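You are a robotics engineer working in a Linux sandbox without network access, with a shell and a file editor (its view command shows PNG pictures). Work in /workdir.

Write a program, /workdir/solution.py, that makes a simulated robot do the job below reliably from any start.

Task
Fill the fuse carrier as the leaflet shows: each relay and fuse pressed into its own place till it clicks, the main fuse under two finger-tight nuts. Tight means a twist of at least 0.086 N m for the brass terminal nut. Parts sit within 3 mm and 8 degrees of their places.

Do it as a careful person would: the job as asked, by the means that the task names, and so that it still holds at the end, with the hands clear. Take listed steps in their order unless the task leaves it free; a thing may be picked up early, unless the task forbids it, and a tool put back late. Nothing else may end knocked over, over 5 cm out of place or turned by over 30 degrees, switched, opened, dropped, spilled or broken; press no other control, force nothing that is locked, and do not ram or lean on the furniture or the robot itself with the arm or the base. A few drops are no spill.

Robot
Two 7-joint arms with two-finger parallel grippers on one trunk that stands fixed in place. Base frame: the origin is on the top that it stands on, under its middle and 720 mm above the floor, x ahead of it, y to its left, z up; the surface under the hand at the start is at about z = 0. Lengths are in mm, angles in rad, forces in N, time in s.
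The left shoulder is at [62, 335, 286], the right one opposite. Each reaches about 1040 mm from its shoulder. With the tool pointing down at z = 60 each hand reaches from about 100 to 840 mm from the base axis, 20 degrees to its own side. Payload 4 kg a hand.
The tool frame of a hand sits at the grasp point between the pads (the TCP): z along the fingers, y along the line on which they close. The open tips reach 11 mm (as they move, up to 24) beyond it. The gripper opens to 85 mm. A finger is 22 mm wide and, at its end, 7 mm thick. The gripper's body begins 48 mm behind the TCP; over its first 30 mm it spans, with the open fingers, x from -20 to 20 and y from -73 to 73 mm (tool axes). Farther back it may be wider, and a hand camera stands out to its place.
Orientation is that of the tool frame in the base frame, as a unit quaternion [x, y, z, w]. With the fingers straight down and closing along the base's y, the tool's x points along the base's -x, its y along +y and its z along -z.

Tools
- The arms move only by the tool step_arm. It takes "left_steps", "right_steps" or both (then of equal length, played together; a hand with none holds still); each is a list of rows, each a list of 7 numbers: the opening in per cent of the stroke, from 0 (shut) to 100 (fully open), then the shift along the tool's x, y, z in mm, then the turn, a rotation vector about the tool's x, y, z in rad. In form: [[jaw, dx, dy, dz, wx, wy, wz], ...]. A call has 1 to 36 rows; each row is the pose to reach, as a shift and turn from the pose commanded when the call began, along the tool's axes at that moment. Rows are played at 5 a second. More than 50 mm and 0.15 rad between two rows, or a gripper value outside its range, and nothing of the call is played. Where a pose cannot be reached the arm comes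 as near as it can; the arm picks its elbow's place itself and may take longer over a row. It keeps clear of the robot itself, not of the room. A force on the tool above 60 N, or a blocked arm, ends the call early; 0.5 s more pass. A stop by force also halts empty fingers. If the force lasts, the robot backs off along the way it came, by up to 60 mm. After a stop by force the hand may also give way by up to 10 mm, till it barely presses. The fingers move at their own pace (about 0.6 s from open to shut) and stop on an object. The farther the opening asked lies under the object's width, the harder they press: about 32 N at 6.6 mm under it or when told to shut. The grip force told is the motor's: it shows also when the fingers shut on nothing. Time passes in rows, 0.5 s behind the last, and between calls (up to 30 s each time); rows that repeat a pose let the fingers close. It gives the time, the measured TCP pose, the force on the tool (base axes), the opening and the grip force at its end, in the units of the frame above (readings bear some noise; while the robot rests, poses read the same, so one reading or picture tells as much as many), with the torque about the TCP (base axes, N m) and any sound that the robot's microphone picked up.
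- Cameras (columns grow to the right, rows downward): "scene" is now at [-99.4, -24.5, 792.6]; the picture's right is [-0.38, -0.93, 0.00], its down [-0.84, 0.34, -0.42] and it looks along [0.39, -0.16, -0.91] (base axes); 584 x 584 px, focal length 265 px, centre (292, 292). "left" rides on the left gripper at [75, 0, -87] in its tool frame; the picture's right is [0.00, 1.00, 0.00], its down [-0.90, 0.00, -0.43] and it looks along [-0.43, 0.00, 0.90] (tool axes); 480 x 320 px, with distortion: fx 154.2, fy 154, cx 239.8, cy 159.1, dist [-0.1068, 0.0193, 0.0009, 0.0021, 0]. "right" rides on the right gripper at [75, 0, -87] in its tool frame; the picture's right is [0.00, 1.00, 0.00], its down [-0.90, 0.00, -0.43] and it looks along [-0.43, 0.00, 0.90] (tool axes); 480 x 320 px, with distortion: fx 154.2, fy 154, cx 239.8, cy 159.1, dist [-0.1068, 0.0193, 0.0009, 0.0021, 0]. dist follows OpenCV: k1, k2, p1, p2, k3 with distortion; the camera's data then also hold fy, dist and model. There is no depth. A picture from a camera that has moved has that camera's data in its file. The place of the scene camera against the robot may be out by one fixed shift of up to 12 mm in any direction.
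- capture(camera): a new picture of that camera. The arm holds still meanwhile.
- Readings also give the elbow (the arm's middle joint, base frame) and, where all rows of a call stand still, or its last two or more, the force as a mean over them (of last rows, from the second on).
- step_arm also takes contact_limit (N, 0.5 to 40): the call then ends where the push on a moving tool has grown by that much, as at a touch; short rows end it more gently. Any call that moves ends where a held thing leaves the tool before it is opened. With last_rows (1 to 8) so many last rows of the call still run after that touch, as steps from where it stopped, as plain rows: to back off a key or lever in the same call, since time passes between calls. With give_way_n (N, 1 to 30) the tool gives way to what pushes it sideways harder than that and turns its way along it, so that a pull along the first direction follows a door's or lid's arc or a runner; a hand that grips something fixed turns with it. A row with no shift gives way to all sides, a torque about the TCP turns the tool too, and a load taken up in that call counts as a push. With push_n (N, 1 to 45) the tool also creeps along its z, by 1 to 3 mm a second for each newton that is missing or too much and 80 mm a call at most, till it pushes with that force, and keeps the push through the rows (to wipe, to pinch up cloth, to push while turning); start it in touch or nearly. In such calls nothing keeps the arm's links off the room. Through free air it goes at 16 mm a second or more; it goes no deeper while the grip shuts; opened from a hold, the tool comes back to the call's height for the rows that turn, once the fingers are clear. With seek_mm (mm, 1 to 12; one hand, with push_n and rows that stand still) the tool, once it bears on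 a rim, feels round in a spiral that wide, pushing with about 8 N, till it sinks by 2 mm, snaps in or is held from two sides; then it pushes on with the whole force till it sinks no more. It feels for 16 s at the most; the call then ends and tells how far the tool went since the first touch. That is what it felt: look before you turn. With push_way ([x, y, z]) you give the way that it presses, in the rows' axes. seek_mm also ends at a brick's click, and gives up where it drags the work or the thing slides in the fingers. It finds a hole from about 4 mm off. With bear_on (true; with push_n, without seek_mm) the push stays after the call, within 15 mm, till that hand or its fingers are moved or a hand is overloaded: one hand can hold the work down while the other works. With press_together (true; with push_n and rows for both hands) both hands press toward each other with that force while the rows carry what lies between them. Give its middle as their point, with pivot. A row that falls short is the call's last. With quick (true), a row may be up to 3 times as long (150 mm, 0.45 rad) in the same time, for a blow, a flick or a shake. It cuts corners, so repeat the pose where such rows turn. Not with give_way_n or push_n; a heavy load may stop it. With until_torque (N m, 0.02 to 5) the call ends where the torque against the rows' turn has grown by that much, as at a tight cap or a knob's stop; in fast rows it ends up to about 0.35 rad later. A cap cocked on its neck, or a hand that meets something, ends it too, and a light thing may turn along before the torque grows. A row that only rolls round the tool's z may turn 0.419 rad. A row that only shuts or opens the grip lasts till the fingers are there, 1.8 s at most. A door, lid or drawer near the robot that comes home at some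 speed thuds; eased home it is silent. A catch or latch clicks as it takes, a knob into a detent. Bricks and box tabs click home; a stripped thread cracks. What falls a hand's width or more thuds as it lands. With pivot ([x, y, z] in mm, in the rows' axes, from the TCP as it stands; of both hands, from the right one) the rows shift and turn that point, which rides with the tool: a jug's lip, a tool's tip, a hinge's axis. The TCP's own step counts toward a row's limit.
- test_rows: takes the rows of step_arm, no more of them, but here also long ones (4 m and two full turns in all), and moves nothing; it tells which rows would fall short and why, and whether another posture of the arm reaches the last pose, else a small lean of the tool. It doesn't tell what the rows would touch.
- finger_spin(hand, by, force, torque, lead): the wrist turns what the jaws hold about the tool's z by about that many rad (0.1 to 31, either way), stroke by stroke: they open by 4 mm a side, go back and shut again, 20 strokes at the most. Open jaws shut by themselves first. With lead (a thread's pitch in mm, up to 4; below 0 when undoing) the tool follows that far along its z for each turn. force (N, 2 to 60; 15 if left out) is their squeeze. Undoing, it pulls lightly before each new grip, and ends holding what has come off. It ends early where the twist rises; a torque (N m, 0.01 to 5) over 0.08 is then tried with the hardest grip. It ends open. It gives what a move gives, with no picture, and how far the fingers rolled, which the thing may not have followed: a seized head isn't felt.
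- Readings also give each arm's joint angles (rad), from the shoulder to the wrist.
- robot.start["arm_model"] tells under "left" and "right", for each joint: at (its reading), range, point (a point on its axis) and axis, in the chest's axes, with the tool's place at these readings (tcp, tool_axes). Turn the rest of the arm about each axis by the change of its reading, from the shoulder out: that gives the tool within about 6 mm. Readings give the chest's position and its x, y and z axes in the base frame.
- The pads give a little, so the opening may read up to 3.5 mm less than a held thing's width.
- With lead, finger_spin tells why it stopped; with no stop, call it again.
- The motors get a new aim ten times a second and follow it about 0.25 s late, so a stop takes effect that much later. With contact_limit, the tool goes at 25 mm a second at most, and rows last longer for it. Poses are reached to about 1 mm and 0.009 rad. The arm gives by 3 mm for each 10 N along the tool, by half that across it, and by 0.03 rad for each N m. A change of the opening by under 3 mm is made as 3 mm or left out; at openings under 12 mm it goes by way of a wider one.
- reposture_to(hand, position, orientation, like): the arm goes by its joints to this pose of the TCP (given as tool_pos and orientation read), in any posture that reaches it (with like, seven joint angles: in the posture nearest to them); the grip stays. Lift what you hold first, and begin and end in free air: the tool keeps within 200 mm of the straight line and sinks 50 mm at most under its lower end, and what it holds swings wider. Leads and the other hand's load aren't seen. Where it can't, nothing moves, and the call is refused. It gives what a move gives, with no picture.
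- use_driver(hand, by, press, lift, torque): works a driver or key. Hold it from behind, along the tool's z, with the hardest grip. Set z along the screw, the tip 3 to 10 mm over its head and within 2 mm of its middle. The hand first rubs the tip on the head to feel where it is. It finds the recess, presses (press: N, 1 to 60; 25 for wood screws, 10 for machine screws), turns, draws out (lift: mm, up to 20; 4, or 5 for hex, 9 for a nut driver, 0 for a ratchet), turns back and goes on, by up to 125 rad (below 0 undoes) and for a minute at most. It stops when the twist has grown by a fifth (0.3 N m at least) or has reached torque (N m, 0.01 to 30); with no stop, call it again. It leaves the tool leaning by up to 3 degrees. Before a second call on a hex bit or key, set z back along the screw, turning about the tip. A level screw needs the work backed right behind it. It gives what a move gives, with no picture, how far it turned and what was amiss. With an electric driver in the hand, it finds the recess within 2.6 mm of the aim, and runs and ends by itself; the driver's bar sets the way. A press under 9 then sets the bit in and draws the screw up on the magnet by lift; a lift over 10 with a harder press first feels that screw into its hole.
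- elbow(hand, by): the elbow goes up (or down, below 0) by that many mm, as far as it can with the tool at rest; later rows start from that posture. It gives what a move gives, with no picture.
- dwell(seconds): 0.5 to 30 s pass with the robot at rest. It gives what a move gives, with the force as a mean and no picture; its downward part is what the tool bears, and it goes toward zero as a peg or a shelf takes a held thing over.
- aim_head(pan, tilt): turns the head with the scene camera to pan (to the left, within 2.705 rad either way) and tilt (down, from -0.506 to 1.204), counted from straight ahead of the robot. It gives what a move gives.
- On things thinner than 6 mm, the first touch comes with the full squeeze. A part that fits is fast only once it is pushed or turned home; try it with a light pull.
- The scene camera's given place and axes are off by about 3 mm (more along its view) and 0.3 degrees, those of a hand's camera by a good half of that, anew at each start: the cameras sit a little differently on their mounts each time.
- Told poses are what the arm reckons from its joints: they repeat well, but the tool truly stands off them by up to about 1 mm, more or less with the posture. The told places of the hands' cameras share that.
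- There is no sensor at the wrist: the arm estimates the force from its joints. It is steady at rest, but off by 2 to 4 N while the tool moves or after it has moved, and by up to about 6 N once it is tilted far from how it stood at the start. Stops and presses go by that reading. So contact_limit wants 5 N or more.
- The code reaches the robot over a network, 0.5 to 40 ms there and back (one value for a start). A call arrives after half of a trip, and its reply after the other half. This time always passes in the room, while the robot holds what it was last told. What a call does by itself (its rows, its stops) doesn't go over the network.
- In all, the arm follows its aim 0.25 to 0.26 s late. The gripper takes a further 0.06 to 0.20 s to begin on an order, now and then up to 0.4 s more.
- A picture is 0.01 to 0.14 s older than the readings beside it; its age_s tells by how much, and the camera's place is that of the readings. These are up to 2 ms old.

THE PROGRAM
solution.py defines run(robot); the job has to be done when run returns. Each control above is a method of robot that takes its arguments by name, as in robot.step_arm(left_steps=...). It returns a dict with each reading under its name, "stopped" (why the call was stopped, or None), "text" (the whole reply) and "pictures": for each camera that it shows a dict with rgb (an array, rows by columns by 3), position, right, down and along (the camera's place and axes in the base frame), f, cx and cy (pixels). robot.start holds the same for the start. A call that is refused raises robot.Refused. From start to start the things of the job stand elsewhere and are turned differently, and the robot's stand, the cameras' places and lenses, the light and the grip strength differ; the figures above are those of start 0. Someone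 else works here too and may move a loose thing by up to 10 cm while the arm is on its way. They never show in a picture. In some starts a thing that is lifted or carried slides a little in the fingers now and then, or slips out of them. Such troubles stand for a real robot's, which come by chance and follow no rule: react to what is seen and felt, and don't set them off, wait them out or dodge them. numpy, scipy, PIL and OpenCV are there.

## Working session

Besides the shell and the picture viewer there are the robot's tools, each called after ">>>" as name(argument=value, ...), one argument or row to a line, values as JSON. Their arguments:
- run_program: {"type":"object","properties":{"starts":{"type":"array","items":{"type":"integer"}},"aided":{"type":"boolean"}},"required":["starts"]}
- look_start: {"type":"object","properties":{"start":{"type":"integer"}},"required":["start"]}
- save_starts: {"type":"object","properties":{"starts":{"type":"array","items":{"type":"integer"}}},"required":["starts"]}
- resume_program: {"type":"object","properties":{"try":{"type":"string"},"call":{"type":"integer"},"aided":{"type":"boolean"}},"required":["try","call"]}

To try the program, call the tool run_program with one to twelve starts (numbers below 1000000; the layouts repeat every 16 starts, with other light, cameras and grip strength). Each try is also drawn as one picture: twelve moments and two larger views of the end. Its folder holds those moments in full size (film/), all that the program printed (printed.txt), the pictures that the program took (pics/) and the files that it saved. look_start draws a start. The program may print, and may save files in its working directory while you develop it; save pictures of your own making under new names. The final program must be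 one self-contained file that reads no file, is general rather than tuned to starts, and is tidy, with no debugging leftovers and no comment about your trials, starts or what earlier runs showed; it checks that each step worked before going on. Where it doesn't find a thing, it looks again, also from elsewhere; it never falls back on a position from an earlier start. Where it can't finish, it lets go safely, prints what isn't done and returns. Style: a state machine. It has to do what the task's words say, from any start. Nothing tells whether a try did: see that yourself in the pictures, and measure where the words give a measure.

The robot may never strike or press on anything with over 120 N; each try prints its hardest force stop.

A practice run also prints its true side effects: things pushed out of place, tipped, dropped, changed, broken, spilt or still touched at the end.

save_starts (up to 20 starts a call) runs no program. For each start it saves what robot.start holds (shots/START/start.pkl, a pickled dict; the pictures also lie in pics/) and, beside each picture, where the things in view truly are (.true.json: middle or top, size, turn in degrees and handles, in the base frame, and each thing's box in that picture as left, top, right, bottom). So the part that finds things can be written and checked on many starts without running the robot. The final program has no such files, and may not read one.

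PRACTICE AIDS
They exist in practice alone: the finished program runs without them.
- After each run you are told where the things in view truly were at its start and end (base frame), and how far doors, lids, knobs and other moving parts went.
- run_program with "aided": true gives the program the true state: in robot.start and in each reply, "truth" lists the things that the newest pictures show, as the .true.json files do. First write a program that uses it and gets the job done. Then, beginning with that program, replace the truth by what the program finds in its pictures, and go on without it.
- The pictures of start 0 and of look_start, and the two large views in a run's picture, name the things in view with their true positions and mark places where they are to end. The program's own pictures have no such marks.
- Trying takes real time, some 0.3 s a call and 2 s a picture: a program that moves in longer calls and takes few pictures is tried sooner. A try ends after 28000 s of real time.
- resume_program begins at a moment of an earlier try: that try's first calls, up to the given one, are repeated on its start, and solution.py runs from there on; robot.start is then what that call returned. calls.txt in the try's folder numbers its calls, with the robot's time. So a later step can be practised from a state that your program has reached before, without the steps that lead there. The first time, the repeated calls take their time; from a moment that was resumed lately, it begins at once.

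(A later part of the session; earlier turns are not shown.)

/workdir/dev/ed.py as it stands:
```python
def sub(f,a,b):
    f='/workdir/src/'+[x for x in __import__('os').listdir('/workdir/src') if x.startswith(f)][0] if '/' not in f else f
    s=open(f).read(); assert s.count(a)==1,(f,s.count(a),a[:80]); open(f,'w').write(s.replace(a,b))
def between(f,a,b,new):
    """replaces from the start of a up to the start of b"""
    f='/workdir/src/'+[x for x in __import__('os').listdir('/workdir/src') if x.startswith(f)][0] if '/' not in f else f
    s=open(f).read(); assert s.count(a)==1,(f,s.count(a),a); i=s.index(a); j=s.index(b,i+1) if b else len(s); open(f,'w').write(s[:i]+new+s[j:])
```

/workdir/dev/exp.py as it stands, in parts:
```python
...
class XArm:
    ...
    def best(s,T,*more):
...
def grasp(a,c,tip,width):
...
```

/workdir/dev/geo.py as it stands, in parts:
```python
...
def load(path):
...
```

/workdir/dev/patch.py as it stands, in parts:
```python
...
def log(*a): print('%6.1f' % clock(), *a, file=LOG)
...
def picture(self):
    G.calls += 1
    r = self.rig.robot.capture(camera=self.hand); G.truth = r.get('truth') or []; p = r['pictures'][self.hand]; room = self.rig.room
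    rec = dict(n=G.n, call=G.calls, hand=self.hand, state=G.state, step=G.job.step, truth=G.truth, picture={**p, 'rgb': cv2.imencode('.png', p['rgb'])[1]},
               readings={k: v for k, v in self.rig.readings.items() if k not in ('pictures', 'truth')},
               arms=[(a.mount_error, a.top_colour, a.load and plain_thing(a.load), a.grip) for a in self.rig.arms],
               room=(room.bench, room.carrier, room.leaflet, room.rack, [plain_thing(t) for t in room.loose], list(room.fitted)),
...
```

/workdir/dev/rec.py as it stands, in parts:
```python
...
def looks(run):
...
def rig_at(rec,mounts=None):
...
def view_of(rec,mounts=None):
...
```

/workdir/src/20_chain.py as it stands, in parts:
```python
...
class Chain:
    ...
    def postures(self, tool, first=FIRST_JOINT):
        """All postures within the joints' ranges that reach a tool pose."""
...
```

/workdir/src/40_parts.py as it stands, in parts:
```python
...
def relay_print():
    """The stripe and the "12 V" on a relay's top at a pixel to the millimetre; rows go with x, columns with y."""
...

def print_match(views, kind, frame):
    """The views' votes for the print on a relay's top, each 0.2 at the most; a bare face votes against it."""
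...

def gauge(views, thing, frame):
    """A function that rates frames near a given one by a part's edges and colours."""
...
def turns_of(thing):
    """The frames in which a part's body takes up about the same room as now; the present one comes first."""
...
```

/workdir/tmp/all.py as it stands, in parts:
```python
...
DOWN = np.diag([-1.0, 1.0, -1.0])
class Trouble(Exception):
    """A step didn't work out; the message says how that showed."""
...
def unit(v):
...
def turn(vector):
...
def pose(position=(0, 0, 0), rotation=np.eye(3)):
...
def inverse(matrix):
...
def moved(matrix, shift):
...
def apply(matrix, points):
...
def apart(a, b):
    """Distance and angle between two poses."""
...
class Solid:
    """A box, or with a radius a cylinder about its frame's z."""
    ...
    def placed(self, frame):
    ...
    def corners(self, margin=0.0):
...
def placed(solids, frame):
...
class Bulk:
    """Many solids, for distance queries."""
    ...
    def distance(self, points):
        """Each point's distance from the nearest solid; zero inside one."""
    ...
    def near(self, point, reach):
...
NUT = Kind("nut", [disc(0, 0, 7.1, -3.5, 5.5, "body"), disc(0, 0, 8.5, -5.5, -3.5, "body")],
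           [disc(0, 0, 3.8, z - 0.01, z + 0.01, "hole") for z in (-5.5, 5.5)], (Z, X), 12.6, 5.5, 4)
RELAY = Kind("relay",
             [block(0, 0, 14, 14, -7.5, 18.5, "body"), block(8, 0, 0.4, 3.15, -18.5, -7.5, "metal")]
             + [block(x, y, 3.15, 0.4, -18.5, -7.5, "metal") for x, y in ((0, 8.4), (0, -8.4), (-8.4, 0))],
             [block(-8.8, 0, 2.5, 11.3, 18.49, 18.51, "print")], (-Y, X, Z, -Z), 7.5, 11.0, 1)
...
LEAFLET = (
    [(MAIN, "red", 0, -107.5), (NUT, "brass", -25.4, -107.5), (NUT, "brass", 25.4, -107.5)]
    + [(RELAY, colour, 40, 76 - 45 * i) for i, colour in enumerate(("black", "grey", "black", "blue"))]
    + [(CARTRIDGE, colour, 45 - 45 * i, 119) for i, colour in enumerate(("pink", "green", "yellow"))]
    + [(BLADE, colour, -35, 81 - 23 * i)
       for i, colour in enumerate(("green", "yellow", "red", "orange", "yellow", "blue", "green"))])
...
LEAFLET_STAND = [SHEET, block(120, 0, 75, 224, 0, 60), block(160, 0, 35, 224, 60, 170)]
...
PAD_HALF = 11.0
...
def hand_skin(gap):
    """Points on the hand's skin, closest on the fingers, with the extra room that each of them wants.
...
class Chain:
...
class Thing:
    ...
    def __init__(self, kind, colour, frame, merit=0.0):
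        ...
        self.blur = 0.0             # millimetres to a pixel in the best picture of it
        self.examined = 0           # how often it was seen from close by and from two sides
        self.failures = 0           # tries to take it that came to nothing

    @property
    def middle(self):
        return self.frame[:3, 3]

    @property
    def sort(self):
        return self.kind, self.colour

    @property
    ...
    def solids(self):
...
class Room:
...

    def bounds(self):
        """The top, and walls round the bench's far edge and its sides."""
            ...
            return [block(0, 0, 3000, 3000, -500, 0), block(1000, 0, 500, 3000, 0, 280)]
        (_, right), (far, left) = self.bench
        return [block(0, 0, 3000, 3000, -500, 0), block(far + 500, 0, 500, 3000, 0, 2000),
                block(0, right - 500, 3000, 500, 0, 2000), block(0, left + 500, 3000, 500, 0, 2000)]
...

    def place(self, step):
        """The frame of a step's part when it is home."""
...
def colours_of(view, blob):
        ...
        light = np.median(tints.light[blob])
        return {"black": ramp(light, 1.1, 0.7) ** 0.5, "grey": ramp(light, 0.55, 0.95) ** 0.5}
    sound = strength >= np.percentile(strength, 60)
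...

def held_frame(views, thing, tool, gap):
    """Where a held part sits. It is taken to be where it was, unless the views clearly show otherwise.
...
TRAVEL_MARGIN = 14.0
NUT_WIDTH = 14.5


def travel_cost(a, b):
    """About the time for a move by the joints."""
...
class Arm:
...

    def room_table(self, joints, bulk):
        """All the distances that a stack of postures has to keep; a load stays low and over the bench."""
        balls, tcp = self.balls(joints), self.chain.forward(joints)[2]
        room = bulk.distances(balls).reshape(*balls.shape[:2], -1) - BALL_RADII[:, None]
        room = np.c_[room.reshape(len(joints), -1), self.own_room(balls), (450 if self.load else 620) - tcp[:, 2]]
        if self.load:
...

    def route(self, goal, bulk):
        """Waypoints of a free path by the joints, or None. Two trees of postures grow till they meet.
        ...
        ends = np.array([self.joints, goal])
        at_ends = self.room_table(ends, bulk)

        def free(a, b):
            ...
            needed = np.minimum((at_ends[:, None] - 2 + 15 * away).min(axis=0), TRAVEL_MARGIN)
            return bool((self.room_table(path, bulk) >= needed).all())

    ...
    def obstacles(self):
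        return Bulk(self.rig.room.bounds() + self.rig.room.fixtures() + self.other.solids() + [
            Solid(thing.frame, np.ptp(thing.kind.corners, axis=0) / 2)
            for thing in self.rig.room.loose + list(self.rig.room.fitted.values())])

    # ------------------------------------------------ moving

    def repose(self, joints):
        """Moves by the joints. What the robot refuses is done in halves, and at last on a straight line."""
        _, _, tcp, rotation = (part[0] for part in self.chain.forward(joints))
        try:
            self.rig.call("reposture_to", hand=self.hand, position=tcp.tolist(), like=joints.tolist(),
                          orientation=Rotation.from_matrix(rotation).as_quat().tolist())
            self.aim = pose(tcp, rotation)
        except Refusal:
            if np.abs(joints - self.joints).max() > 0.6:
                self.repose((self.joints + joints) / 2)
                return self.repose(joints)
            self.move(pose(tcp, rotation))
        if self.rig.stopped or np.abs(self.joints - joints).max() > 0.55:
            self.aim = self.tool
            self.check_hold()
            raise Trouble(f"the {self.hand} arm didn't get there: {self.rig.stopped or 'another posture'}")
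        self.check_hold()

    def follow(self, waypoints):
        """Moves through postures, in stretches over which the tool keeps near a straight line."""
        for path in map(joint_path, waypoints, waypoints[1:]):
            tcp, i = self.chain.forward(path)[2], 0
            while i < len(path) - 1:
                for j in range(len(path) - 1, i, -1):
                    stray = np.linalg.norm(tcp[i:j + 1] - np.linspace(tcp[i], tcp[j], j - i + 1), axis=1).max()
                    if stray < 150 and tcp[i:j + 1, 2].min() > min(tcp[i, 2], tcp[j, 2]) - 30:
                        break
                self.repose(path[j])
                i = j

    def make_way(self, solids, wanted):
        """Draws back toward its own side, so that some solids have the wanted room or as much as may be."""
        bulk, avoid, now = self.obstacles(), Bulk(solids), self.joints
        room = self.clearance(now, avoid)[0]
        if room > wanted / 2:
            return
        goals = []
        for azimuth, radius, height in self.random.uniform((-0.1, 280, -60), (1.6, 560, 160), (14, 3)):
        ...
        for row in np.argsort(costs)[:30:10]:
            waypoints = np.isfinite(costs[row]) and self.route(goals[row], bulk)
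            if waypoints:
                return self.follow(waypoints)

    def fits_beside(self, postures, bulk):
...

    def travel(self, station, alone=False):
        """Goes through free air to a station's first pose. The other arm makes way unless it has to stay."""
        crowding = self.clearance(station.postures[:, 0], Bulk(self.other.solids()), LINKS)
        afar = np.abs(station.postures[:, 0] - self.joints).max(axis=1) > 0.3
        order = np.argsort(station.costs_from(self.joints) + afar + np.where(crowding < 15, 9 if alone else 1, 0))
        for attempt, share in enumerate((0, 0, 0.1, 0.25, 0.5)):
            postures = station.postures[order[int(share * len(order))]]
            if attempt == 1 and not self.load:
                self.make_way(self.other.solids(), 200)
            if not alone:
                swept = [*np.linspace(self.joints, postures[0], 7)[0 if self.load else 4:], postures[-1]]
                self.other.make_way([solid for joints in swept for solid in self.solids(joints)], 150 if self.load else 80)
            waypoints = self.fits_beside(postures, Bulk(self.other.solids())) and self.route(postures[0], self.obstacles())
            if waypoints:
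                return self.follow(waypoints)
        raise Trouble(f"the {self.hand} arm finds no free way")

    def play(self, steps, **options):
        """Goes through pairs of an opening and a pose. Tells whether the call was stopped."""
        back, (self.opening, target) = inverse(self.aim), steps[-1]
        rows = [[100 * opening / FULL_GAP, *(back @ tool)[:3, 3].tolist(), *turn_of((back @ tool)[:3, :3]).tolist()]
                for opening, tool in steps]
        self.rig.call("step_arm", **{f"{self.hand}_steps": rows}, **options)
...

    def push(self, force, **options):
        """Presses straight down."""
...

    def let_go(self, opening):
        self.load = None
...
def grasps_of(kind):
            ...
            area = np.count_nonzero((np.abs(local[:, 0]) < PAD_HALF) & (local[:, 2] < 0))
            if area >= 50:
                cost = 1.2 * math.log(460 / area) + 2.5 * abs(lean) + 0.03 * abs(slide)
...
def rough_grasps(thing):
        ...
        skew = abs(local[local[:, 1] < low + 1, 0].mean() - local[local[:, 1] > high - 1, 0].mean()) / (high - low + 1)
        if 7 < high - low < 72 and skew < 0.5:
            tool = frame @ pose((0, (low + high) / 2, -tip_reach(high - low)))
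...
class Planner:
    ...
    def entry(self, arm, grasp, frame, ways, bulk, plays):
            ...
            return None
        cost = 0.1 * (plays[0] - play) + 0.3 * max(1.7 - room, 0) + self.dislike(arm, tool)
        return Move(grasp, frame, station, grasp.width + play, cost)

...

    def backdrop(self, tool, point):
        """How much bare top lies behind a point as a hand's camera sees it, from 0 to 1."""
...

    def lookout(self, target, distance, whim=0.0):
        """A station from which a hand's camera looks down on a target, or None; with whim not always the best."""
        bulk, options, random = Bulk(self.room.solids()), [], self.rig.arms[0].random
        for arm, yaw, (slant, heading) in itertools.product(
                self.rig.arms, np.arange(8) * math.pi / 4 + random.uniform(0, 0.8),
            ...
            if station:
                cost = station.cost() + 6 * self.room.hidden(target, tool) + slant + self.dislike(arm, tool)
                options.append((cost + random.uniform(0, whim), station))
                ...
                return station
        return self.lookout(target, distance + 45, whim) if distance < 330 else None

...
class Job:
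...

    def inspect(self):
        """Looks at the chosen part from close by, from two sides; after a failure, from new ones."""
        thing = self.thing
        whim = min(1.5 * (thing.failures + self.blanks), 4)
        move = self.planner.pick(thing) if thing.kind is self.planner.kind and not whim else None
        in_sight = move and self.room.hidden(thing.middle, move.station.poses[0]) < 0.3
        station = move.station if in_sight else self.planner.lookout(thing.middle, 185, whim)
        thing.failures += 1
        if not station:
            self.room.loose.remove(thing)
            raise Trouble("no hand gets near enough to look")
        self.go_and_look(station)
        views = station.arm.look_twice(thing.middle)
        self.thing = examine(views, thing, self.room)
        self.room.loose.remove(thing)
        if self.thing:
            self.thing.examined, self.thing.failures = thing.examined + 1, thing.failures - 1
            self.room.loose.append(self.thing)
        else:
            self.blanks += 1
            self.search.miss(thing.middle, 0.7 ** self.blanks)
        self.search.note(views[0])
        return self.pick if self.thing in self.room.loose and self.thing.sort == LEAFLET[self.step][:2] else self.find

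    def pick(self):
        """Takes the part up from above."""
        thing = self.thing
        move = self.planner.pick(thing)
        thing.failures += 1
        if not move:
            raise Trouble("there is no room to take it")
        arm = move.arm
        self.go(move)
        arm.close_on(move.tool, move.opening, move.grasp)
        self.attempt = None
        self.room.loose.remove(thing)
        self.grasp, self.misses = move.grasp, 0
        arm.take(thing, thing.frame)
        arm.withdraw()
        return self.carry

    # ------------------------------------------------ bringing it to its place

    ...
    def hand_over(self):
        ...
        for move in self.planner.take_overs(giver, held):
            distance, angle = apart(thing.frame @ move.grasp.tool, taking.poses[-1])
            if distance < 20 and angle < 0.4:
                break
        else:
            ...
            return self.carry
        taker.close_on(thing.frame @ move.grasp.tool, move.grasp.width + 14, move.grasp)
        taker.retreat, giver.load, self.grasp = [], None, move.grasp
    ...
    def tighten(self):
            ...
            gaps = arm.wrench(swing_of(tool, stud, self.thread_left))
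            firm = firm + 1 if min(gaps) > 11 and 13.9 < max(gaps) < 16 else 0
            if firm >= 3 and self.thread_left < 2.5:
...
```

```bash
cd /workdir; n=$(grep -n -m1 "hardest press" runs/018_start25/log.txt | cut -d: -f1); sed -n "$((n-12)),$((n+8))p" runs/018_start25/log.txt | cut -c1-420 | sed 's/hardest press of base, trunk or arm so far/HP/'; cat > dev/y1.py <<'E'
exec(open('/workdir/dev/rec.py').read())
L=looks('018_start25'); r=L[39]; rig=rig_at(r)
for a in rig.arms: print(a.hand,a.joints.round(2),a.reading('elbow'),a.tool[:3,3], a.chain.forward(a.joints)[1])
l,rr=rig.arms
b=rr.balls(rr.joints)[0]
print((Bulk(l.solids()).distance(b)-BALL_RADII).round(0))
print((Bulk(rig.room.fixtures()).distance(b)-BALL_RADII).round(0))
print(rr.own_room(rr.balls(rr.joints)))
E
python3 dev/y1.py
```

```text
 630.6   carrier [28] [273.6 -24.4  42.2] yaw -0.20 mount [0. 0. 0.] [0. 0. 0.] []
 630.6 STATE carry  step 3 left cpu 34
 630.6   grasp w 28.1 tip [-4.9 -0.   9.3] z [-0.35, -0.0, 0.94] y [-0.0, 1.0, -0.0] False
 630.6 STATE hand_over  step 3 left cpu 34
 633.9     #340 repost l 0  [ 291.9 -134.3  133.5] gap 28.1 F [-1.6  2.2 -2.6] j7 0.57
 637.6     #341 repost l 0  [ 433.6 -235.8  134.4] gap 28.1 F [ 2.9  1.1 -5.1] j7 1.55
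 638.5     #342 step_a r 2  [ 445.6 -471.9  261.7] gap 42.9 F [-1.2  0.9 -0.1] j7 2.09
 641.4     #343 repost r 0  [ 476.9 -331.4  139.2] gap 42.9 F [-1.6 -3.3  0.1] j7 2.42
 641.4     #344 look 38 left
 641.4     #345 look 39 right
 641.4   grip moved [-1.7 -0.   2.4] turned [ -0.  -13.2   0. ] black relay m0.85 at [ 434.9 -251.7  135. ] z[0.23, -0.97, 0.03] |  err [-2.1 10.3 -0. ] yaw -6.0 tilt 91 WRONG x[0.97, 0.23, 0.09]
 642.8     #346 step_a r 2  [ 476.8 -331.6  139.4] gap 42.9 F [-1.6 -3.2  0. ] j7 2.42
 647.1     #347 step_a r 13 {'contact_limit': 8} [ 438.6 -265.9  134.9] gap 42.9 F [-1.2 -2.1  0.4] j7 2.62 the right upper arm leant on something, up to 70 N HP: 69 N stops so far: 1 stopped in row 13 (right hand): the arm was blocked (upper arm on something outside); the commanded pose is now the measured one
 647.1 TROUBLE the fingers touch something 7 mm short of the part
 647.1 STATE recover  step 3 left cpu 35
 648.6     #348 step_a r 5  [ 475.7 -331.3  138.9] gap 42.9 F [-2.2 -1.9 -0.3] j7 2.46 HP: 69 N stops so far: 1
 648.6 STATE carry  step 3 left cpu 35
 648.6   grasp w 28.1 tip [-0.7 -0.   8. ] z [-0.13, -0.0, 0.99] y [-0.0, 1.0, -0.0] False
 648.6 STATE park  step 3 left cpu 35
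 652.0     #349 repost r 0  [ 444.4 -479.1  241. ] gap 42.9 F [0.2 0.8 2.1] j7 2.44 HP: 69 N stops so far: 1
 656.1     #350 repost l 0  [452.    0.8 182.6] gap 28.1 F [ 0.1 -1.5 -1.8] j7 1.69 HP: 69 N stops so far: 1
left [ 0.7  1.2  0.1  1.8 -2.3  1.5  1.5] [366.  87. 441.] [ 433.5 -235.9  134.7] [[399.7  71.6 128.8]]
right [-0.7  1.4 -0.6  1.1 -0.4  1.9  2.4] [ 369.9 -607.   351. ] [ 476.9 -331.4  139.2] [[ 614.6 -608.3  153.6]]
[277. 280. 293. 314. 336. 322. 315. 320. 337. 286. 229. 212. 139. 158. 152. 106. 109.  76.  79.  49.  51.  20.]
[ 67. 129. 187. 241. 291. 337. 331. 337. 355. 313. 267. 268. 201. 260. 207. 184. 156. 171. 158. 161. 161. 154.]
[171.9]
```

```bash
cd /workdir; cat >> dev/y1.py <<'E'
print(rig.room.bench, rig.room.carrier[:3,3], rig.room.leaflet[:3,3])
print((Bulk(rig.room.bounds()).distance(b)-BALL_RADII).round(0))
print(b[:9].round(0))
E
python3 dev/y1.py | tail -13; ls runs/018_start25/film runs/018_start25/pics | head -30; grep -n "^34[5-8]" runs/018_start25/calls.txt | cut -c1-300
```

```text
[171.9]
[[ -56.6 -692.5]
 [ 743.4  647.5]] [272.4 -23.5  42. ] [498.4  90.    0. ]
[182. 141. 103.  68.  29.  37.  39.  38.  32.  85.  99. 135.  85. 200.  76. 105.  98. 111. 106. 115. 112. 105.]
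[[ 201. -452.  317.]
 [ 248. -493.  327.]
 [ 292. -531.  337.]
 [ 333. -566.  346.]
 [ 373. -602.  355.]
 [ 434. -603.  305.]
 [ 494. -605.  254.]
 [ 554. -607.  204.]
 [ 615. -608.  154.]]
runs/018_start25/film:
00_0s.png
01_92s.png
02_154s.png
03_313s.png
04_596s.png
05_816s.png
06_1118s.png
07_1378s.png
08_1885s.png
09_2573s.png
10_2853s.png
11_3202s.png

runs/018_start25/pics:
000_left.json
000_left.png
000_right.json
000_right.png
000_scene.json
000_scene.png
003_left.json
003_left.png
007_left.json
007_left.png
011_left.json
011_left.png
016_right.json
016_right.png
020_right.json
345:345 647.1 s step_arm
346:346 648.6 s step_arm
347:347 652.0 s reposture_to
348:348 656.1 s reposture_to
```

View /workdir/runs/018_start25/film/04_596s.png

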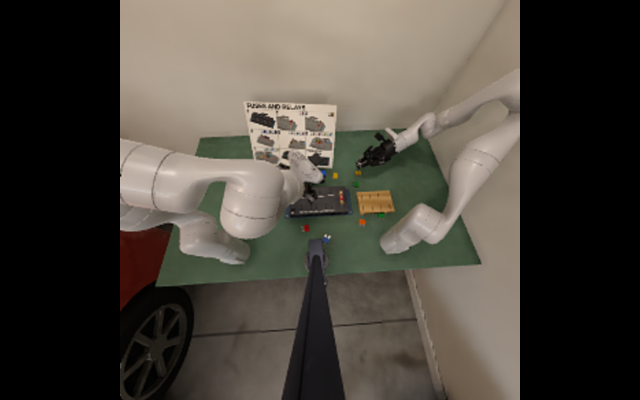

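View /workdir/runs/018_start25/pics/000_scene.png

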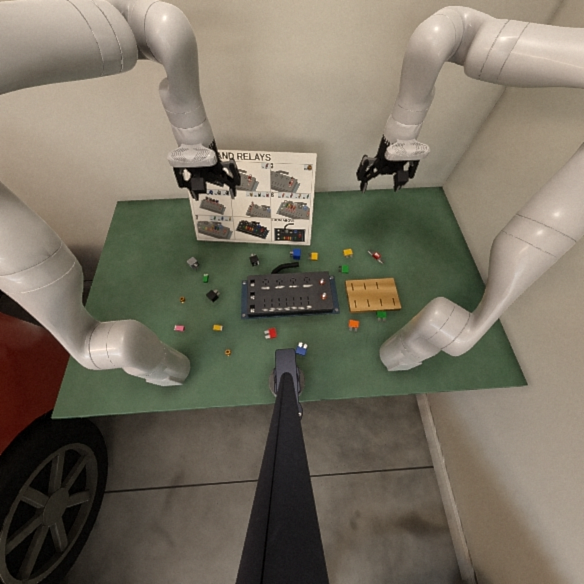

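```bash
cd /workdir; cat src/20_chain.py | sed -n 1,62p | grep -n "def \|\"\"\""; cat > dev/y2.py <<'E'
exec(open('/workdir/dev/rec.py').read())
L=looks('018_start25'); r=L[39]; rig=rig_at(r); l,rr=rig.arms
T=rr.tool.copy(); T[:3,3]=(438.6,-265.9,134.9)
Q=rr.chain.postures(T, rr.joints[0]+np.linspace(-.5,.5,41)); Q=Q[np.abs(Q-rr.joints).max(axis=1)<0.6]
for q in Q[::2]: print(q.round(2), rr.chain.forward(q)[0][0].round(0), rr.clearance(q,Bulk(rig.room.bounds()),LINKS).round(0))
for run in sorted(glob.glob('/workdir/runs/01[5-8]_start*')):
    f=open(run+'/looks.pkl','rb'); 
    for _ in range(7): r=pickle.load(f)
    print(run[-7:], int(run.split('start')[1])%16, r['room'][0].round(0).ravel(), r['room'][1][:2,3].round(0))
E
python3 dev/y2.py
```

```text
4:    """Closed-form kinematics of one arm; the first joint is the free parameter."""
9:    def __init__(self, model, chest):
22:    def forward(self, joints):
23:        """Elbows, wrists, tool positions and tool rotations for a stack of postures."""
34:    def postures(self, tool, first=FIRST_JOINT):
35:        """All postures within the joints' ranges that reach a tool pose."""
58:    def slack(self, joints):
59:        """How far each joint is from its nearer end."""
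[-0.9  1.6 -1.1  1.3 -0.1  1.6  2.1] [ 321. -660.  291.] [-29.]
[-0.8  1.5 -0.9  1.3 -0.2  1.6  2.2] [ 338. -644.  327.] [-13.]
[-0.8  1.4 -0.8  1.3 -0.3  1.6  2.4] [ 351. -626.  352.] [4.]
[-0.7  1.4 -0.7  1.4 -0.4  1.6  2.4] [ 364. -608.  371.] [22.]
[-0.7  1.4 -0.6  1.4 -0.5  1.7  2.5] [ 375. -590.  386.] [41.]
[-0.6  1.3 -0.5  1.4 -0.5  1.7  2.6] [ 386. -571.  397.] [59.]
[-0.6  1.3 -0.4  1.4 -0.6  1.8  2.6] [ 396. -553.  406.] [78.]
[-0.5  1.3 -0.3  1.4 -0.6  1.8  2.7] [ 405. -535.  412.] [94.]
[-0.5  1.3 -0.2  1.4 -0.7  1.8  2.8] [ 414. -516.  417.] [94.]
[-0.4  1.2 -0.1  1.4 -0.7  1.9  2.8] [ 422. -498.  419.] [94.]
_start3 3 [ -56. -534.  734.  801.] [273. 126.]
_start5 5 [ -54. -943.  736.  387.] [ 272. -274.]
_start7 7 [ -99. -898.  691.  442.] [ 223. -223.]Traceback (most recent call last):
  File "/workdir/dev/y2.py", line 8, in <module>
    for _ in range(7): r=pickle.load(f)
                         ~~~~~~~~~~~^^^
EOFError: Ran out of input
```

```bash
cd /workdir; cp -r src tmp/src_018; cat > tmp/e.py <<'E'
exec(open('dev/ed.py').read())
# --- arm
sub('45','NUT_WIDTH = 14.5\n','NUT_WIDTH = 14.5\nWEDGED_GAP = 13.9           # the pads on a nut\'s flats stand closer than this\nPULL_FORCE = 29.0\n')
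sub('45','''    def room_table(self, joints, bulk):
        """All the distances that a stack of postures has to keep; a load stays low and over the bench."""''',
'''    def can_go_to(self, target):
        """Whether a short straight move keeps the links off the room and off the other arm."""
        station = self.station([self.aim, target], Bulk(self.rig.room.solids() + self.other.solids()))
        return bool(station) and np.abs(station.postures[:, 0] - self.joints).max(axis=1).min() < 0.15

    def room_table(self, joints, bulk, ceiling):
        """All the distances that a stack of postures has to keep; a load stays over the bench."""''')
sub('45','(450 if self.load else 620) - tcp[:, 2]]','ceiling - tcp[:, 2]]')
sub('45','    def route(self, goal, bulk):','    def route(self, goal, bulk, ceiling):')
sub('45','self.room_table(ends, bulk)','self.room_table(ends, bulk, ceiling)')
sub('45','self.room_table(path, bulk)','self.room_table(path, bulk, ceiling)')
sub('45','''        return Bulk(self.rig.room.bounds() + self.rig.room.fixtures() + self.other.solids() + [
            Solid(thing.frame, np.ptp(thing.kind.corners, axis=0) / 2)
            for thing in self.rig.room.loose + list(self.rig.room.fitted.values())])
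''','''        room = self.rig.room
        parts = [Solid(thing.frame, np.ptp(thing.kind.corners, axis=0) / 2) for thing in [*room.loose, *room.fitted.values()]]
        return Bulk(room.bounds() + room.fixtures() + room.berth() + self.other.solids() + parts)
''')
between('45','    def repose(self, joints):','    def make_way(','''    def repose(self, joints):
        """Moves by the joints, and tells whether it came to that posture.

        What the robot refuses is done in halves, and at last on a straight line.
        """
        _, _, tcp, rotation = (part[0] for part in self.chain.forward(joints))
        try:
            self.rig.call("reposture_to", hand=self.hand, position=tcp.tolist(), like=joints.tolist(),
                          orientation=Rotation.from_matrix(rotation).as_quat().tolist())
            self.aim = pose(tcp, rotation)
        except Refusal:
            if np.abs(joints - self.joints).max() > 0.6:
                return self.repose((self.joints + joints) / 2) and self.repose(joints)
            self.move(pose(tcp, rotation))
        short = np.linalg.norm(self.tool[:3, 3] - tcp)
        if self.rig.stopped or short > 10:
            self.aim = self.tool
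            self.check_hold()
            raise Trouble(f"the {self.hand} arm ended {short:.0f} mm from its aim: {self.rig.stopped}")
        self.check_hold()
        return np.abs(self.joints - joints).max() < 0.55

    def follow(self, waypoints):
        """Moves through postures, in stretches over which the tool keeps near a straight line. Tells whether it got through."""
        for path in map(joint_path, waypoints, waypoints[1:]):
            tcp, i = self.chain.forward(path)[2], 0
            while i < len(path) - 1:
                for j in range(len(path) - 1, i, -1):
                    stray = np.linalg.norm(tcp[i:j + 1] - np.linspace(tcp[i], tcp[j], j - i + 1), axis=1).max()
                    if stray < 150 and tcp[i:j + 1, 2].min() > min(tcp[i, 2], tcp[j, 2]) - 30:
                        break
                if not self.repose(path[j]):
                    return False
                i = j
        return True

''')
sub('45','''            waypoints = np.isfinite(costs[row]) and self.route(goals[row], bulk)
            if waypoints:
                return self.follow(waypoints)
''','''            waypoints = np.isfinite(costs[row]) and self.route(goals[row], bulk, 450 if self.load else 620)
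            if waypoints and self.follow(waypoints):
                return
''')
between('45','    def travel(self, station','    def play(','''    def travel(self, station, alone=False):
        """Goes through free air to a station's first pose, a load as low as may be.

        The other arm makes way unless it has to stay.
        """
        for attempt, share in enumerate((0, 0, 0, 0.1, 0.25, 0.5)):
            if attempt == 2 and not self.load:
                self.make_way(self.other.solids(), 200)
            crowded = self.clearance(station.postures[:, 0], Bulk(self.other.solids()), LINKS) < 15
            afar = np.abs(station.postures[:, 0] - self.joints).max(axis=1) > 0.3
            order = np.argsort(station.costs_from(self.joints) + afar + crowded * (9 if alone else 1))
            postures = station.postures[order[int(share * len(order))]]
            if not alone:
                swept = [*np.linspace(self.joints, postures[0], 7)[0 if self.load else 4:], postures[-1]]
                self.other.make_way([solid for joints in swept for solid in self.solids(joints)], 150 if self.load else 80)
            if self.fits_beside(postures, Bulk(self.other.solids())):
                waypoints = self.route(postures[0], self.obstacles(), (450 if attempt else 320) if self.load else 620)
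                if waypoints and self.follow(waypoints):
                    return
        raise Trouble(f"the {self.hand} arm finds no free way")

''')
between('45','    def push(self, force','    def let_go(','''    def push(self, force, target=None, hold=9, **options):
        """Presses straight down, or with a force below zero pulls straight up."""
        self.move(target, hold=hold, push_n=abs(force), push_way=(-np.sign(force) * self.aim[2, :3]).tolist(), **options)

    def wrench(self, swing):
        """Opens, swings back through five poses, shuts, and goes through them. Gives the gaps midway and at the end.

        It ends early if the nut's corners wedge the pads apart, or squeeze them off.
        """
        gaps, wide = [], NUT_WIDTH + 8
        back = [(wide, tool) for tool in [self.aim] + swing[-2::-1] + swing[:1]]
        for steps in (back + [(0, tool) for tool in swing[:3]], [(0, tool) for tool in swing[3:]]):
            if self.play(steps, quick=True):
                if "left the tool" not in self.rig.stopped:
                    raise Trouble(f"the stroke was stopped: {self.rig.stopped}")
                self.move(opening=wide, hold=2)
                return [NUT_WIDTH]
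            gaps.append(self.gap)
            if self.gap > WEDGED_GAP:
                break
        return gaps

    def close_on(self, tool, opening, grasp):
        """From a stand-off, goes to a grasp and shuts the fingers; they have to meet the part's width."""
        self.move(opening=opening)
        self.retreat = [self.aim]
        touched = self.move(tool, pace=6, contact_limit=8)
        short = apart(self.tool, tool)[0]
        if short > (3 if touched else 4):
            raise Trouble(f"the fingers end {short:.0f} mm short of the part: {self.rig.stopped}")
        if touched:
            self.move(moved(self.aim, 0.8 * unit(self.retreat[0][:3, 3] - tool[:3, 3])))
        self.move(opening=0, hold=2)
        gap = self.gap
        if gap < 5 or abs(gap - grasp.width) > (12 if grasp.rough else 4.6 if grasp.width == NUT.high[0] * 2 else 2.5):
            self.move(opening=opening)
            raise Trouble(f"the fingers shut at {gap:.0f} mm, not at {grasp.width:.0f}")

    def lift_off(self):
        """Raises what it has gripped. A part that sticks in the rack is drawn out by a steady pull."""
        start = self.tool[2, 3]
        if not self.move(moved(self.aim, Z * 15), pace=5, contact_limit=12):
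            return
        for _ in range(10):
            self.push(-PULL_FORCE, hold=31)
            if self.tool[2, 3] > start + 25:
                return
        self.load = None
        raise Trouble("it sticks")

''')
# --- room
sub('25','''    def bounds(self):''','''    def berth(self):
        """The room to leave round the leaflet, which a touch would push away."""
        shape = [Solid(solid.frame, solid.half + 25) for solid in LEAFLET_STAND]
        return [] if self.leaflet is None else placed(shape, self.leaflet)

    def bounds(self):''')
sub('25','(_, right), (far, left) = self.bench\n','(_, right), (far, left) = self.bench + [[12], [-12]]\n')
sub('25','''        self.examined = 0 ''','''        self.shade = 0.0            # of a relay: the votes for grey, less those for black
        self.examined = 0 ''')
sub('25','''    def place(self, step):''','''    def in_doubt(self, thing):
        """Whether a part is a relay that might still be either black or grey."""
        return (thing.colour in PLAIN and all((RELAY, colour) in self.wanted() for colour in PLAIN)
                and abs(thing.shade) < 0.9 and thing.examined < 4)

    def place(self, step):''')
# --- parts
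sub('40','ramp(light, 1.1, 0.7) ** 0.5','ramp(light, 1.7, 0.7) ** 0.5')
sub('40','''def held_frame(''','''def judge_shade(views, thing, wanted):
    """Lets the views vote on whether a relay is black or grey. Glare and shadow, which mislead, keep a vote small."""
    body = apply(thing.frame, RELAY.solids[0].corners())
    points = level_grid(pose((*body.mean(axis=0)[:2], body[:, 2].max())), *[np.arange(-8, 9, 2)] * 2)
    lights = [np.percentile(view.sample(view.tints.light, points), 30) for view in views if view.shows(points).all()]
    thing.shade += float((np.clip((np.array(lights) - 1.04) / 0.38, -1, 1) ** 3).sum())
    if (RELAY, PLAIN[thing.shade > 0]) in wanted:
        thing.colour = PLAIN[thing.shade > 0]


def held_frame(''')
# --- plan
sub('50','''            if area >= 50:''','''            if area >= 50 and (kind is not NUT or abs((middle - tip) @ rotation[:, 0]) < PAD_HALF - 2.5):''')
sub('50','''        if 7 < high - low < 72 and skew < 0.5:''','''        if 7 < high - low < 72 and skew < 0.5 and (thing.kind is not NUT or abs(slide) < PAD_HALF - 2.5):''')
sub('50','''    def backdrop(self''','''    def ways_out(self, thing):
        """The shifts by which a part can slide into the open, those that end with the most room first."""
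        around, points = Bulk(self.room.solids(but=thing)[1:]), apply(thing.frame, [(0, 0, 0), *thing.kind.corners])
        least, ways = np.minimum(around.distance(points) - 1.5, 2), []
        for heading, length in itertools.product(np.arange(16) * math.pi / 8, (30, 55)):
            shift = length * turn(Z * heading)[:, 0]
            if (around.distance(points + np.linspace(0, 1, 9)[:, None, None] * shift) >= least).all():
                room = around.distance(thing.middle + shift + [0 * Z, 80 * Z])
                ways.append((np.minimum(room, (50, 110)) @ (1, 0.5) - 0.1 * length, shift))
        return [shift for _, shift in sorted(ways, key=lambda way: -way[0])]

    def dragging(self, thing):
        """The move that sets the shut finger tips on a part and slides it into the open, or None."""
        bulk, body = Bulk(self.room.solids(but=thing)).near(thing.middle, 320), thing.solids()[0].corners()
        tools = []
        for lean, heading, yaw in itertools.product((0, 0.25, 0.45), *[np.arange(8) * math.pi / 4] * 2):
            if lean or not heading:
                rotation = turn(lean * turn(Z * heading)[:, 0]) @ turn(Z * yaw) @ DOWN
                tips = hand_skin(0)[0] @ rotation.T
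                lowest = tips[tips[:, 2] < tips[:, 2].min() + 0.1].mean(axis=0)
                tools.append((lean, pose((*body.mean(axis=0)[:2], body[:, 2].max()) - lowest, rotation)))
        tools = [(lean, tool) for lean, tool in tools if hand_clearance(moved(tool, -2 * Z), 0, bulk) > 1.5]
        for shift in self.ways_out(thing)[:8]:
            moves = []
            for (lean, tool), arm in itertools.product(tools, self.rig.arms):
                poses = [moved(tool, offset) for offset in (Z * STAND_OFF, 0, shift, shift + Z * STAND_OFF)]
                passed = poses + [between(a, b, 0.5) for a, b in zip(poses, poses[1:])]
                station = len(moves) < 30 and all(hand_clearance(one, 0, bulk) > 1.5 for one in passed) and arm.station(poses, self.fixed)
                if station:
                    cost = 8 * lean + 0.5 * station.cost() + self.dislike(arm, tool)
                    moves.append(Move(Grasp(inverse(thing.frame) @ tool, 0), thing.frame, station, 0, cost))
            if moves:
                return min(moves, key=lambda move: move.cost)
        return None

    def backdrop(self''')
between('50','    def lookout(self','        for arm, yaw, (slant, heading)','''    def lookout(self, target, distance, whim=0.0, aslant=False):
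        """A station from which a hand's camera looks down on a target, or None; with whim not always the best."""
        bulk, options, random = Bulk(self.room.solids() + self.room.berth()), [], self.rig.arms[0].random
''')
sub('50',"+ slant + self.dislike(arm, tool)","+ self.dislike(arm, tool)\n                cost += 12 * (0.55 - slant) if aslant else slant")
sub('50',"self.lookout(target, distance + 45, whim)","self.lookout(target, distance + 45, whim, aslant)")
# --- job
between('60','    def inspect(self):','    # ------------------------------------------------ bringing','''    def inspect(self):
        """Looks at the chosen part from close by, from two sides; after a failure or in doubt, from new ones."""
        thing, room = self.thing, self.room
        whim, aslant = min(1.5 * (thing.failures + self.blanks), 4), thing.examined and room.in_doubt(thing)
        move = self.planner.pick(thing) if thing.kind is self.planner.kind and not (whim or aslant) else None
        in_sight = move and room.hidden(thing.middle, move.station.poses[0]) < 0.3
        station = move.station if in_sight else self.planner.lookout(thing.middle, 185, whim + aslant, aslant)
        thing.failures += 1
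        if not station:
            room.loose.remove(thing)
            raise Trouble("no hand gets near enough to look")
        self.go_and_look(station)
        views = station.arm.look_twice(thing.middle)
        self.thing = found = examine(views, thing, room)
        room.loose.remove(thing)
        if found:
            found.examined, found.failures, found.shade = thing.examined + 1, thing.failures - 1, thing.shade
            if found.colour in PLAIN:
                judge_shade(views, found, room.wanted())
            room.loose.append(found)
        else:
            self.blanks += 1
            self.search.miss(thing.middle, 0.7 ** self.blanks)
        self.search.note(views[0])
        if found not in room.loose or found.kind is not self.planner.kind:
            return self.find
        return self.inspect if room.in_doubt(found) else self.pick if found.sort == LEAFLET[self.step][:2] else self.find

    def pick(self):
        """Takes the part up from above."""
        thing = self.thing
        move = self.planner.pick(thing) if thing.failures % 4 < 3 else None
        thing.failures += 1
        if not move:
            return self.drag
        arm = move.arm
        self.go(move)
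        arm.close_on(move.tool, move.opening, move.grasp)
        arm.take(thing, thing.frame)
        arm.lift_off()
        self.room.loose.remove(thing)
        self.attempt, self.grasp, self.misses = None, move.grasp, 0
        arm.withdraw()
        return self.carry

    def drag(self):
        """Slides a part that can't be gripped where it lies into the open, under the shut finger tips."""
        move = self.planner.dragging(self.thing)
        if not move:
            raise Trouble("there is no room to take it")
        arm, (above, start, end, away) = move.arm, move.station.poses
        arm.move(opening=0)
        self.go(move)
        arm.retreat = [above]
        if not arm.move(moved(start, -7 * Z), pace=5, contact_limit=5) or apart(arm.tool, start)[0] > 8:
            raise Trouble("the finger tips don't meet the part")
        shift = end[:3, 3] - start[:3, 3]
        arm.retreat = [away]
        arm.push(6, moved(arm.aim, shift), hold=2, pace=2.5)
        arm.withdraw()
        self.attempt, self.thing.frame = None, moved(self.thing.frame, shift)
        return self.inspect

''')
sub('60','''            distance, angle = apart(thing.frame @ move.grasp.tool, taking.poses[-1])
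            if distance < 20 and angle < 0.4:
                break''','''            tool = thing.frame @ move.grasp.tool
            distance, angle = apart(tool, taking.poses[-1])
            if distance < 20 and angle < 0.4 and taker.can_go_to(tool):
                break''')
sub('60','taker.close_on(thing.frame @ move.grasp.tool, move','taker.close_on(tool, move')
sub('60','13.9 < max(gaps) < 16','WEDGED_GAP < max(gaps) < 16')
E
python3 tmp/e.py; cat dev/build.py; sed -n 1,62p src/20_chain.py | head -8
```

```text
# usage: build.py [dev [ONLY=...] [TIME_LIMIT=...]]
import glob,sys,re
s=''.join(open(f).read() for f in sorted(glob.glob('/workdir/src/*.py')))
if len(sys.argv)>1:
    job=open('/workdir/src/60_job.py').read()
    states=sorted(set(re.findall(r'self\.(\w+)\b(?!\()',job))&set(re.findall(r'    def (\w+)\(self\):',job))-{'holder'})
    s+='\nONLY=None; TIME_LIMIT=4000; STATES=%r\n'%' '.join(states)+'\n'.join(sys.argv[2:])+'\n'+open('/workdir/dev/patch.py').read()
open('/workdir/solution.py','w').write(s); compile(s,'solution.py','exec'); print(len(s.split('\n')),'lines')
# ---------------------------------------------------------------- arm kinematics

class Chain:
    """Closed-form kinematics of one arm; the first joint is the free parameter."""

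    FIRST_JOINT = np.arange(-2.8, 2.81, 0.14)
    FLIP = np.diag([-1.0, -1.0, 1.0])
```

```bash
cd /workdir; cat > tmp/e.py <<'E'
exec(open('dev/ed.py').read())
sub('45','.max(axis=1).min() < 0.15','.max(axis=1).min() < 0.3')
between('45','    def lift_off(self):','    def let_go(','''    def lift_off(self):
        """Raises what it has gripped, and tells whether that came. A part that sticks is drawn out by a steady pull."""
        start = self.tool[2, 3]
        if not self.move(moved(self.aim, Z * 15), pace=5, contact_limit=12):
            return True
        for _ in range(10):
            self.push(-PULL_FORCE, hold=31)
            if self.tool[2, 3] > start + 25:
                return True
        return False

''')
sub('60','''        arm.take(thing, thing.frame)
        arm.lift_off()
        self.room.loose.remove(thing)
        self.attempt, self.grasp, self.misses = None, move.grasp, 0
        arm.withdraw()
''','''        self.room.loose.remove(thing)
        self.grasp, self.misses = move.grasp, 0
        arm.take(thing, thing.frame)
        if not arm.lift_off():
            arm.load = None
            self.room.loose.append(thing)
            raise Trouble("it sticks")
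        self.attempt = None
        arm.withdraw()
''')
sub('60','pace=5, contact_limit=5)','pace=5, contact_limit=6)')
sub('50','''        bulk, body = Bulk(self.room.solids(but=thing)).near(thing.middle, 320), thing.solids()[0].corners()
        tools = []
''','''        bulk, tools = Bulk(self.room.solids(but=thing)).near(thing.middle, 320), []
''')
sub('50','pose((*body.mean(axis=0)[:2], body[:, 2].max()) - lowest, rotation)','pose(thing.top - lowest, rotation)')
sub('40','''    body = apply(thing.frame, RELAY.solids[0].corners())
    points = level_grid(pose((*body.mean(axis=0)[:2], body[:, 2].max())), *[np.arange(-8, 9, 2)] * 2)
''','''    points = level_grid(pose(thing.top), *[np.arange(-8, 9, 2)] * 2)
''')
sub('25','''    @property
    def sort(self):''','''    @property
    def top(self):
        """The point of its upper side that lies over the middle of its body."""
        middle, half = (self.kind.low + self.kind.high) / 2, (self.kind.high - self.kind.low) / 2
        return apply(self.frame, middle) + Z / (np.abs(self.frame[2, :3]) / half).max()

    @property
    def sort(self):''')
E
python3 tmp/e.py; python3 dev/mkset.py 018 016 017; cat dev/v5.py | head -30
```

```text
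669 975
exec(open('/workdir/dev/rec.py').read())
pairs,held=pickle.load(open('/workdir/tmp/set.pkl','rb'))
E=[];t0=time.time()
for a,b in pairs:
    rig,v0=view_of(a,a['mounts']); v1=view_of(b,a['mounts'])[1]; th=thing_of(a['thing'])
    th=min(rig.room.loose,key=lambda x:np.linalg.norm(x.middle-th.middle)); f=examine([v0,v1],th,rig.room); t=near_truth(a,th.middle)
    if not t: t=dict(name="?",centre=th.middle,tilt=90)
    if not f: print(a['run'],a['n'],'none',th.name,th.middle,t['name'],t['centre']); continue
    e=f.middle-t['centre']; tilt=np.degrees(np.arccos(f.frame[2,2])); E.append(e)
    if np.abs(e).max()>1.6 or t["name"]!="?" and true_kind(t["name"])!=f.sort or abs(tilt-t['tilt'])>7: print(a['run'],a['n'],f.name,'m%.2f'%f.merit,t['name'],t['centre'],e,'tilt %.0f'%tilt,t['tilt'])
E=np.array(E); print(len(E),'median abs',np.median(np.abs(E),axis=0).round(2).tolist(),'%.2f s each'%((time.time()-t0)/len(pairs)))
```

```bash
cd /workdir; cat > tmp/e.py <<'E'
exec(open('dev/ed.py').read())
between('40','def print_match(','def gauge(','''def print_match(views, kind, frame, play=7):
    """The views' votes for the print on a relay's top, each 0.2 at the most; a bare face votes against it.

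    A print that shows aside from its place, within some play, counts for less.
    """
    top, votes = frame @ pose(Z * RELAY.high[2]), 0.0
    points = level_grid(top, np.arange(-13.5 - play, 14 + play), np.arange(-12.5 - play, 13 + play))
    aside = np.hypot(*np.mgrid[-play:play + 1, -play:play + 1])
    for view in views if kind is RELAY else ():
        sight = ramp(unit(view.eye - top[:3, 3]) @ top[:3, 2] / view.scale(top[:3, 3]), 0.2, 0.55)
        seen = sight > 0 and view.shows(points)
        if sight > 0 and seen[play:-play, play:-play].mean() > 0.65:
            white = view.sample(view.tints.whiteness, points)
            white = np.log(cv2.GaussianBlur(np.where(seen, white, np.median(white[seen])), (0, 0), 0.6) + 0.05)
            stripe, text = (cv2.matchTemplate(white[a:b + 2 * play, 1:-1], relay_print()[a:b, 1:-1], cv2.TM_CCOEFF_NORMED)
                            for a, b in ((1, 10), (12, 23)))
            match = np.minimum(cv2.dilate(stripe, np.ones((3, 3))) - 0.1, text)
            votes += 0.2 * sight * max((np.minimum((match - 0.4) / 0.3, 1) - 0.07 * aside).max(), -0.6)
    return votes


''')
E
python3 tmp/e.py; cat > dev/y3.py <<'E'
exec(open('/workdir/dev/rec.py').read())
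new_match=print_match
src=open('/workdir/tmp/src_018/40_parts.py').read(); exec(src[src.index('def print_match('):src.index('def gauge(')].replace('def print_match','def old_match'))
pairs,held=pickle.load(open('/workdir/tmp/set.pkl','rb'))
todo=[r for r in held if r[0]['step'] in (3,4,5,6)]
def one(recs):
    rig=rig_at(recs[0],recs[0]['mounts']); arm=next(a for a in rig.arms if a.load); th=arm.load
    if th.kind is not RELAY: return None
    views=[view_of(r,r['mounts'])[1] for r in recs]; size=th.kind.high-th.kind.low
    turns=[f for f in turns_of(th) if abs(np.abs(arm.tool[:3,1]@f[:3,:3])@size-arm.gap)<1]
    if not turns: return None
    o=np.array([old_match(views,RELAY,f) for f in turns]); n=np.array([new_match(views,RELAY,f) for f in turns])
    return recs[0]['run'][2:]+':%d'%recs[0]['n'],recs[0]['state'][:4],th.colour,o[0],o[1:].max(),o.argmax(),n[0],n[1:].max(),n.argmax()
from multiprocessing import Pool
out=[x for x in Pool(2).map(one,todo) if x]; A=np.array([x[3:] for x in out])
print(len(out)); 
for c in (0,1,3,4): print(np.percentile(A[:,c],[0,5,25,50,75,95,100]).round(2).tolist())
for x in out:
    if (x[4]>x[3]+0.02)!=(x[7]>x[6]+0.02) or x[7]>0.02 and x[6]>0: print(x[:3],np.round(x[3:],2).tolist())
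E
OMP_NUM_THREADS=1 python3 dev/y3.py
```

```text
371
[-0.24, -0.24, -0.12, 0.19, 0.2, 0.4, 0.4]
[-0.03, 0.0, 0.0, 0.0, 0.0, 0.2, 0.4]
[-0.24, -0.24, -0.1, 0.17, 0.2, 0.39, 0.4]
[-0.03, 0.0, 0.0, 0.0, 0.01, 0.18, 0.39]
('7_start17:40', 'line', 'black') [0.2, 0.03, 0.0, 0.19, 0.02, 0.0]
('7_start17:89', 'line', 'blue') [0.2, 0.07, 0.0, 0.18, 0.04, 0.0]
('7_start18:36', 'hand', 'grey') [0.02, 0.0, 0.0, -0.02, 0.0, 4.0]
('7_start20:29', 'line', 'black') [0.2, 0.07, 0.0, 0.17, 0.03, 0.0]
('7_start21:44', 'line', 'black') [-0.09, 0.09, 11.0, 0.14, 0.07, 0.0]
('7_start22:26', 'line', 'black') [-0.03, 0.0, 4.0, 0.12, 0.0, 0.0]
('7_start22:34', 'hand', 'grey') [-0.02, 0.0, 4.0, -0.03, 0.0, 4.0]
('7_start22:78', 'line', 'black') [-0.12, 0.0, 4.0, 0.04, 0.0, 0.0]
('7_start22:87', 'hand', 'blue') [0.2, 0.0, 0.0, 0.2, 0.05, 0.0]
('8_start19:23', 'line', 'black') [0.2, 0.07, 0.0, 0.19, 0.03, 0.0]
('8_start25:34', 'hand', 'black') [0.2, 0.06, 0.0, 0.19, 0.03, 0.0]
('8_start25:36', 'line', 'black') [0.08, 0.11, 11.0, 0.14, 0.09, 0.0]
('8_start25:73', 'line', 'black') [0.2, 0.0, 0.0, 0.2, 0.05, 0.0]
('8_start25:193', 'hand', 'blue') [0.4, 0.0, 0.0, 0.38, 0.03, 0.0]
('8_start26:56', 'hand', 'black') [0.08, 0.05, 0.0, 0.08, 0.03, 0.0]
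('8_start27:45', 'line', 'black') [0.0, 0.0, 0.0, -0.04, 0.0, 1.0]
('8_start27:51', 'hand', 'blue') [0.2, 0.0, 0.0, 0.2, 0.05, 0.0]
('8_start28:36', 'hand', 'black') [0.2, 0.0, 0.0, 0.18, 0.02, 0.0]
('8_start28:52', 'hand', 'black') [0.2, 0.0, 0.0, 0.2, 0.03, 0.0]
('8_start30:34', 'hand', 'black') [0.1, 0.0, 0.0, 0.1, 0.03, 0.0]
('8_start30:59', 'line', 'blue') [0.2, 0.09, 0.0, 0.17, 0.05, 0.0]
('8_start36:43', 'hand', 'black') [0.4, 0.0, 0.0, 0.39, 0.04, 0.0]
('8_start36:47', 'line', 'black') [0.2, 0.0, 0.0, 0.2, 0.04, 0.0]
('8_start36:61', 'line', 'black') [0.2, 0.0, 0.0, 0.2, 0.03, 0.0]
('8_start36:66', 'hand', 'blue') [0.16, 0.0, 0.0, 0.16, 0.03, 0.0]
('8_start38:189', 'line', 'blue') [0.2, 0.09, 0.0, 0.17, 0.05, 0.0]
```

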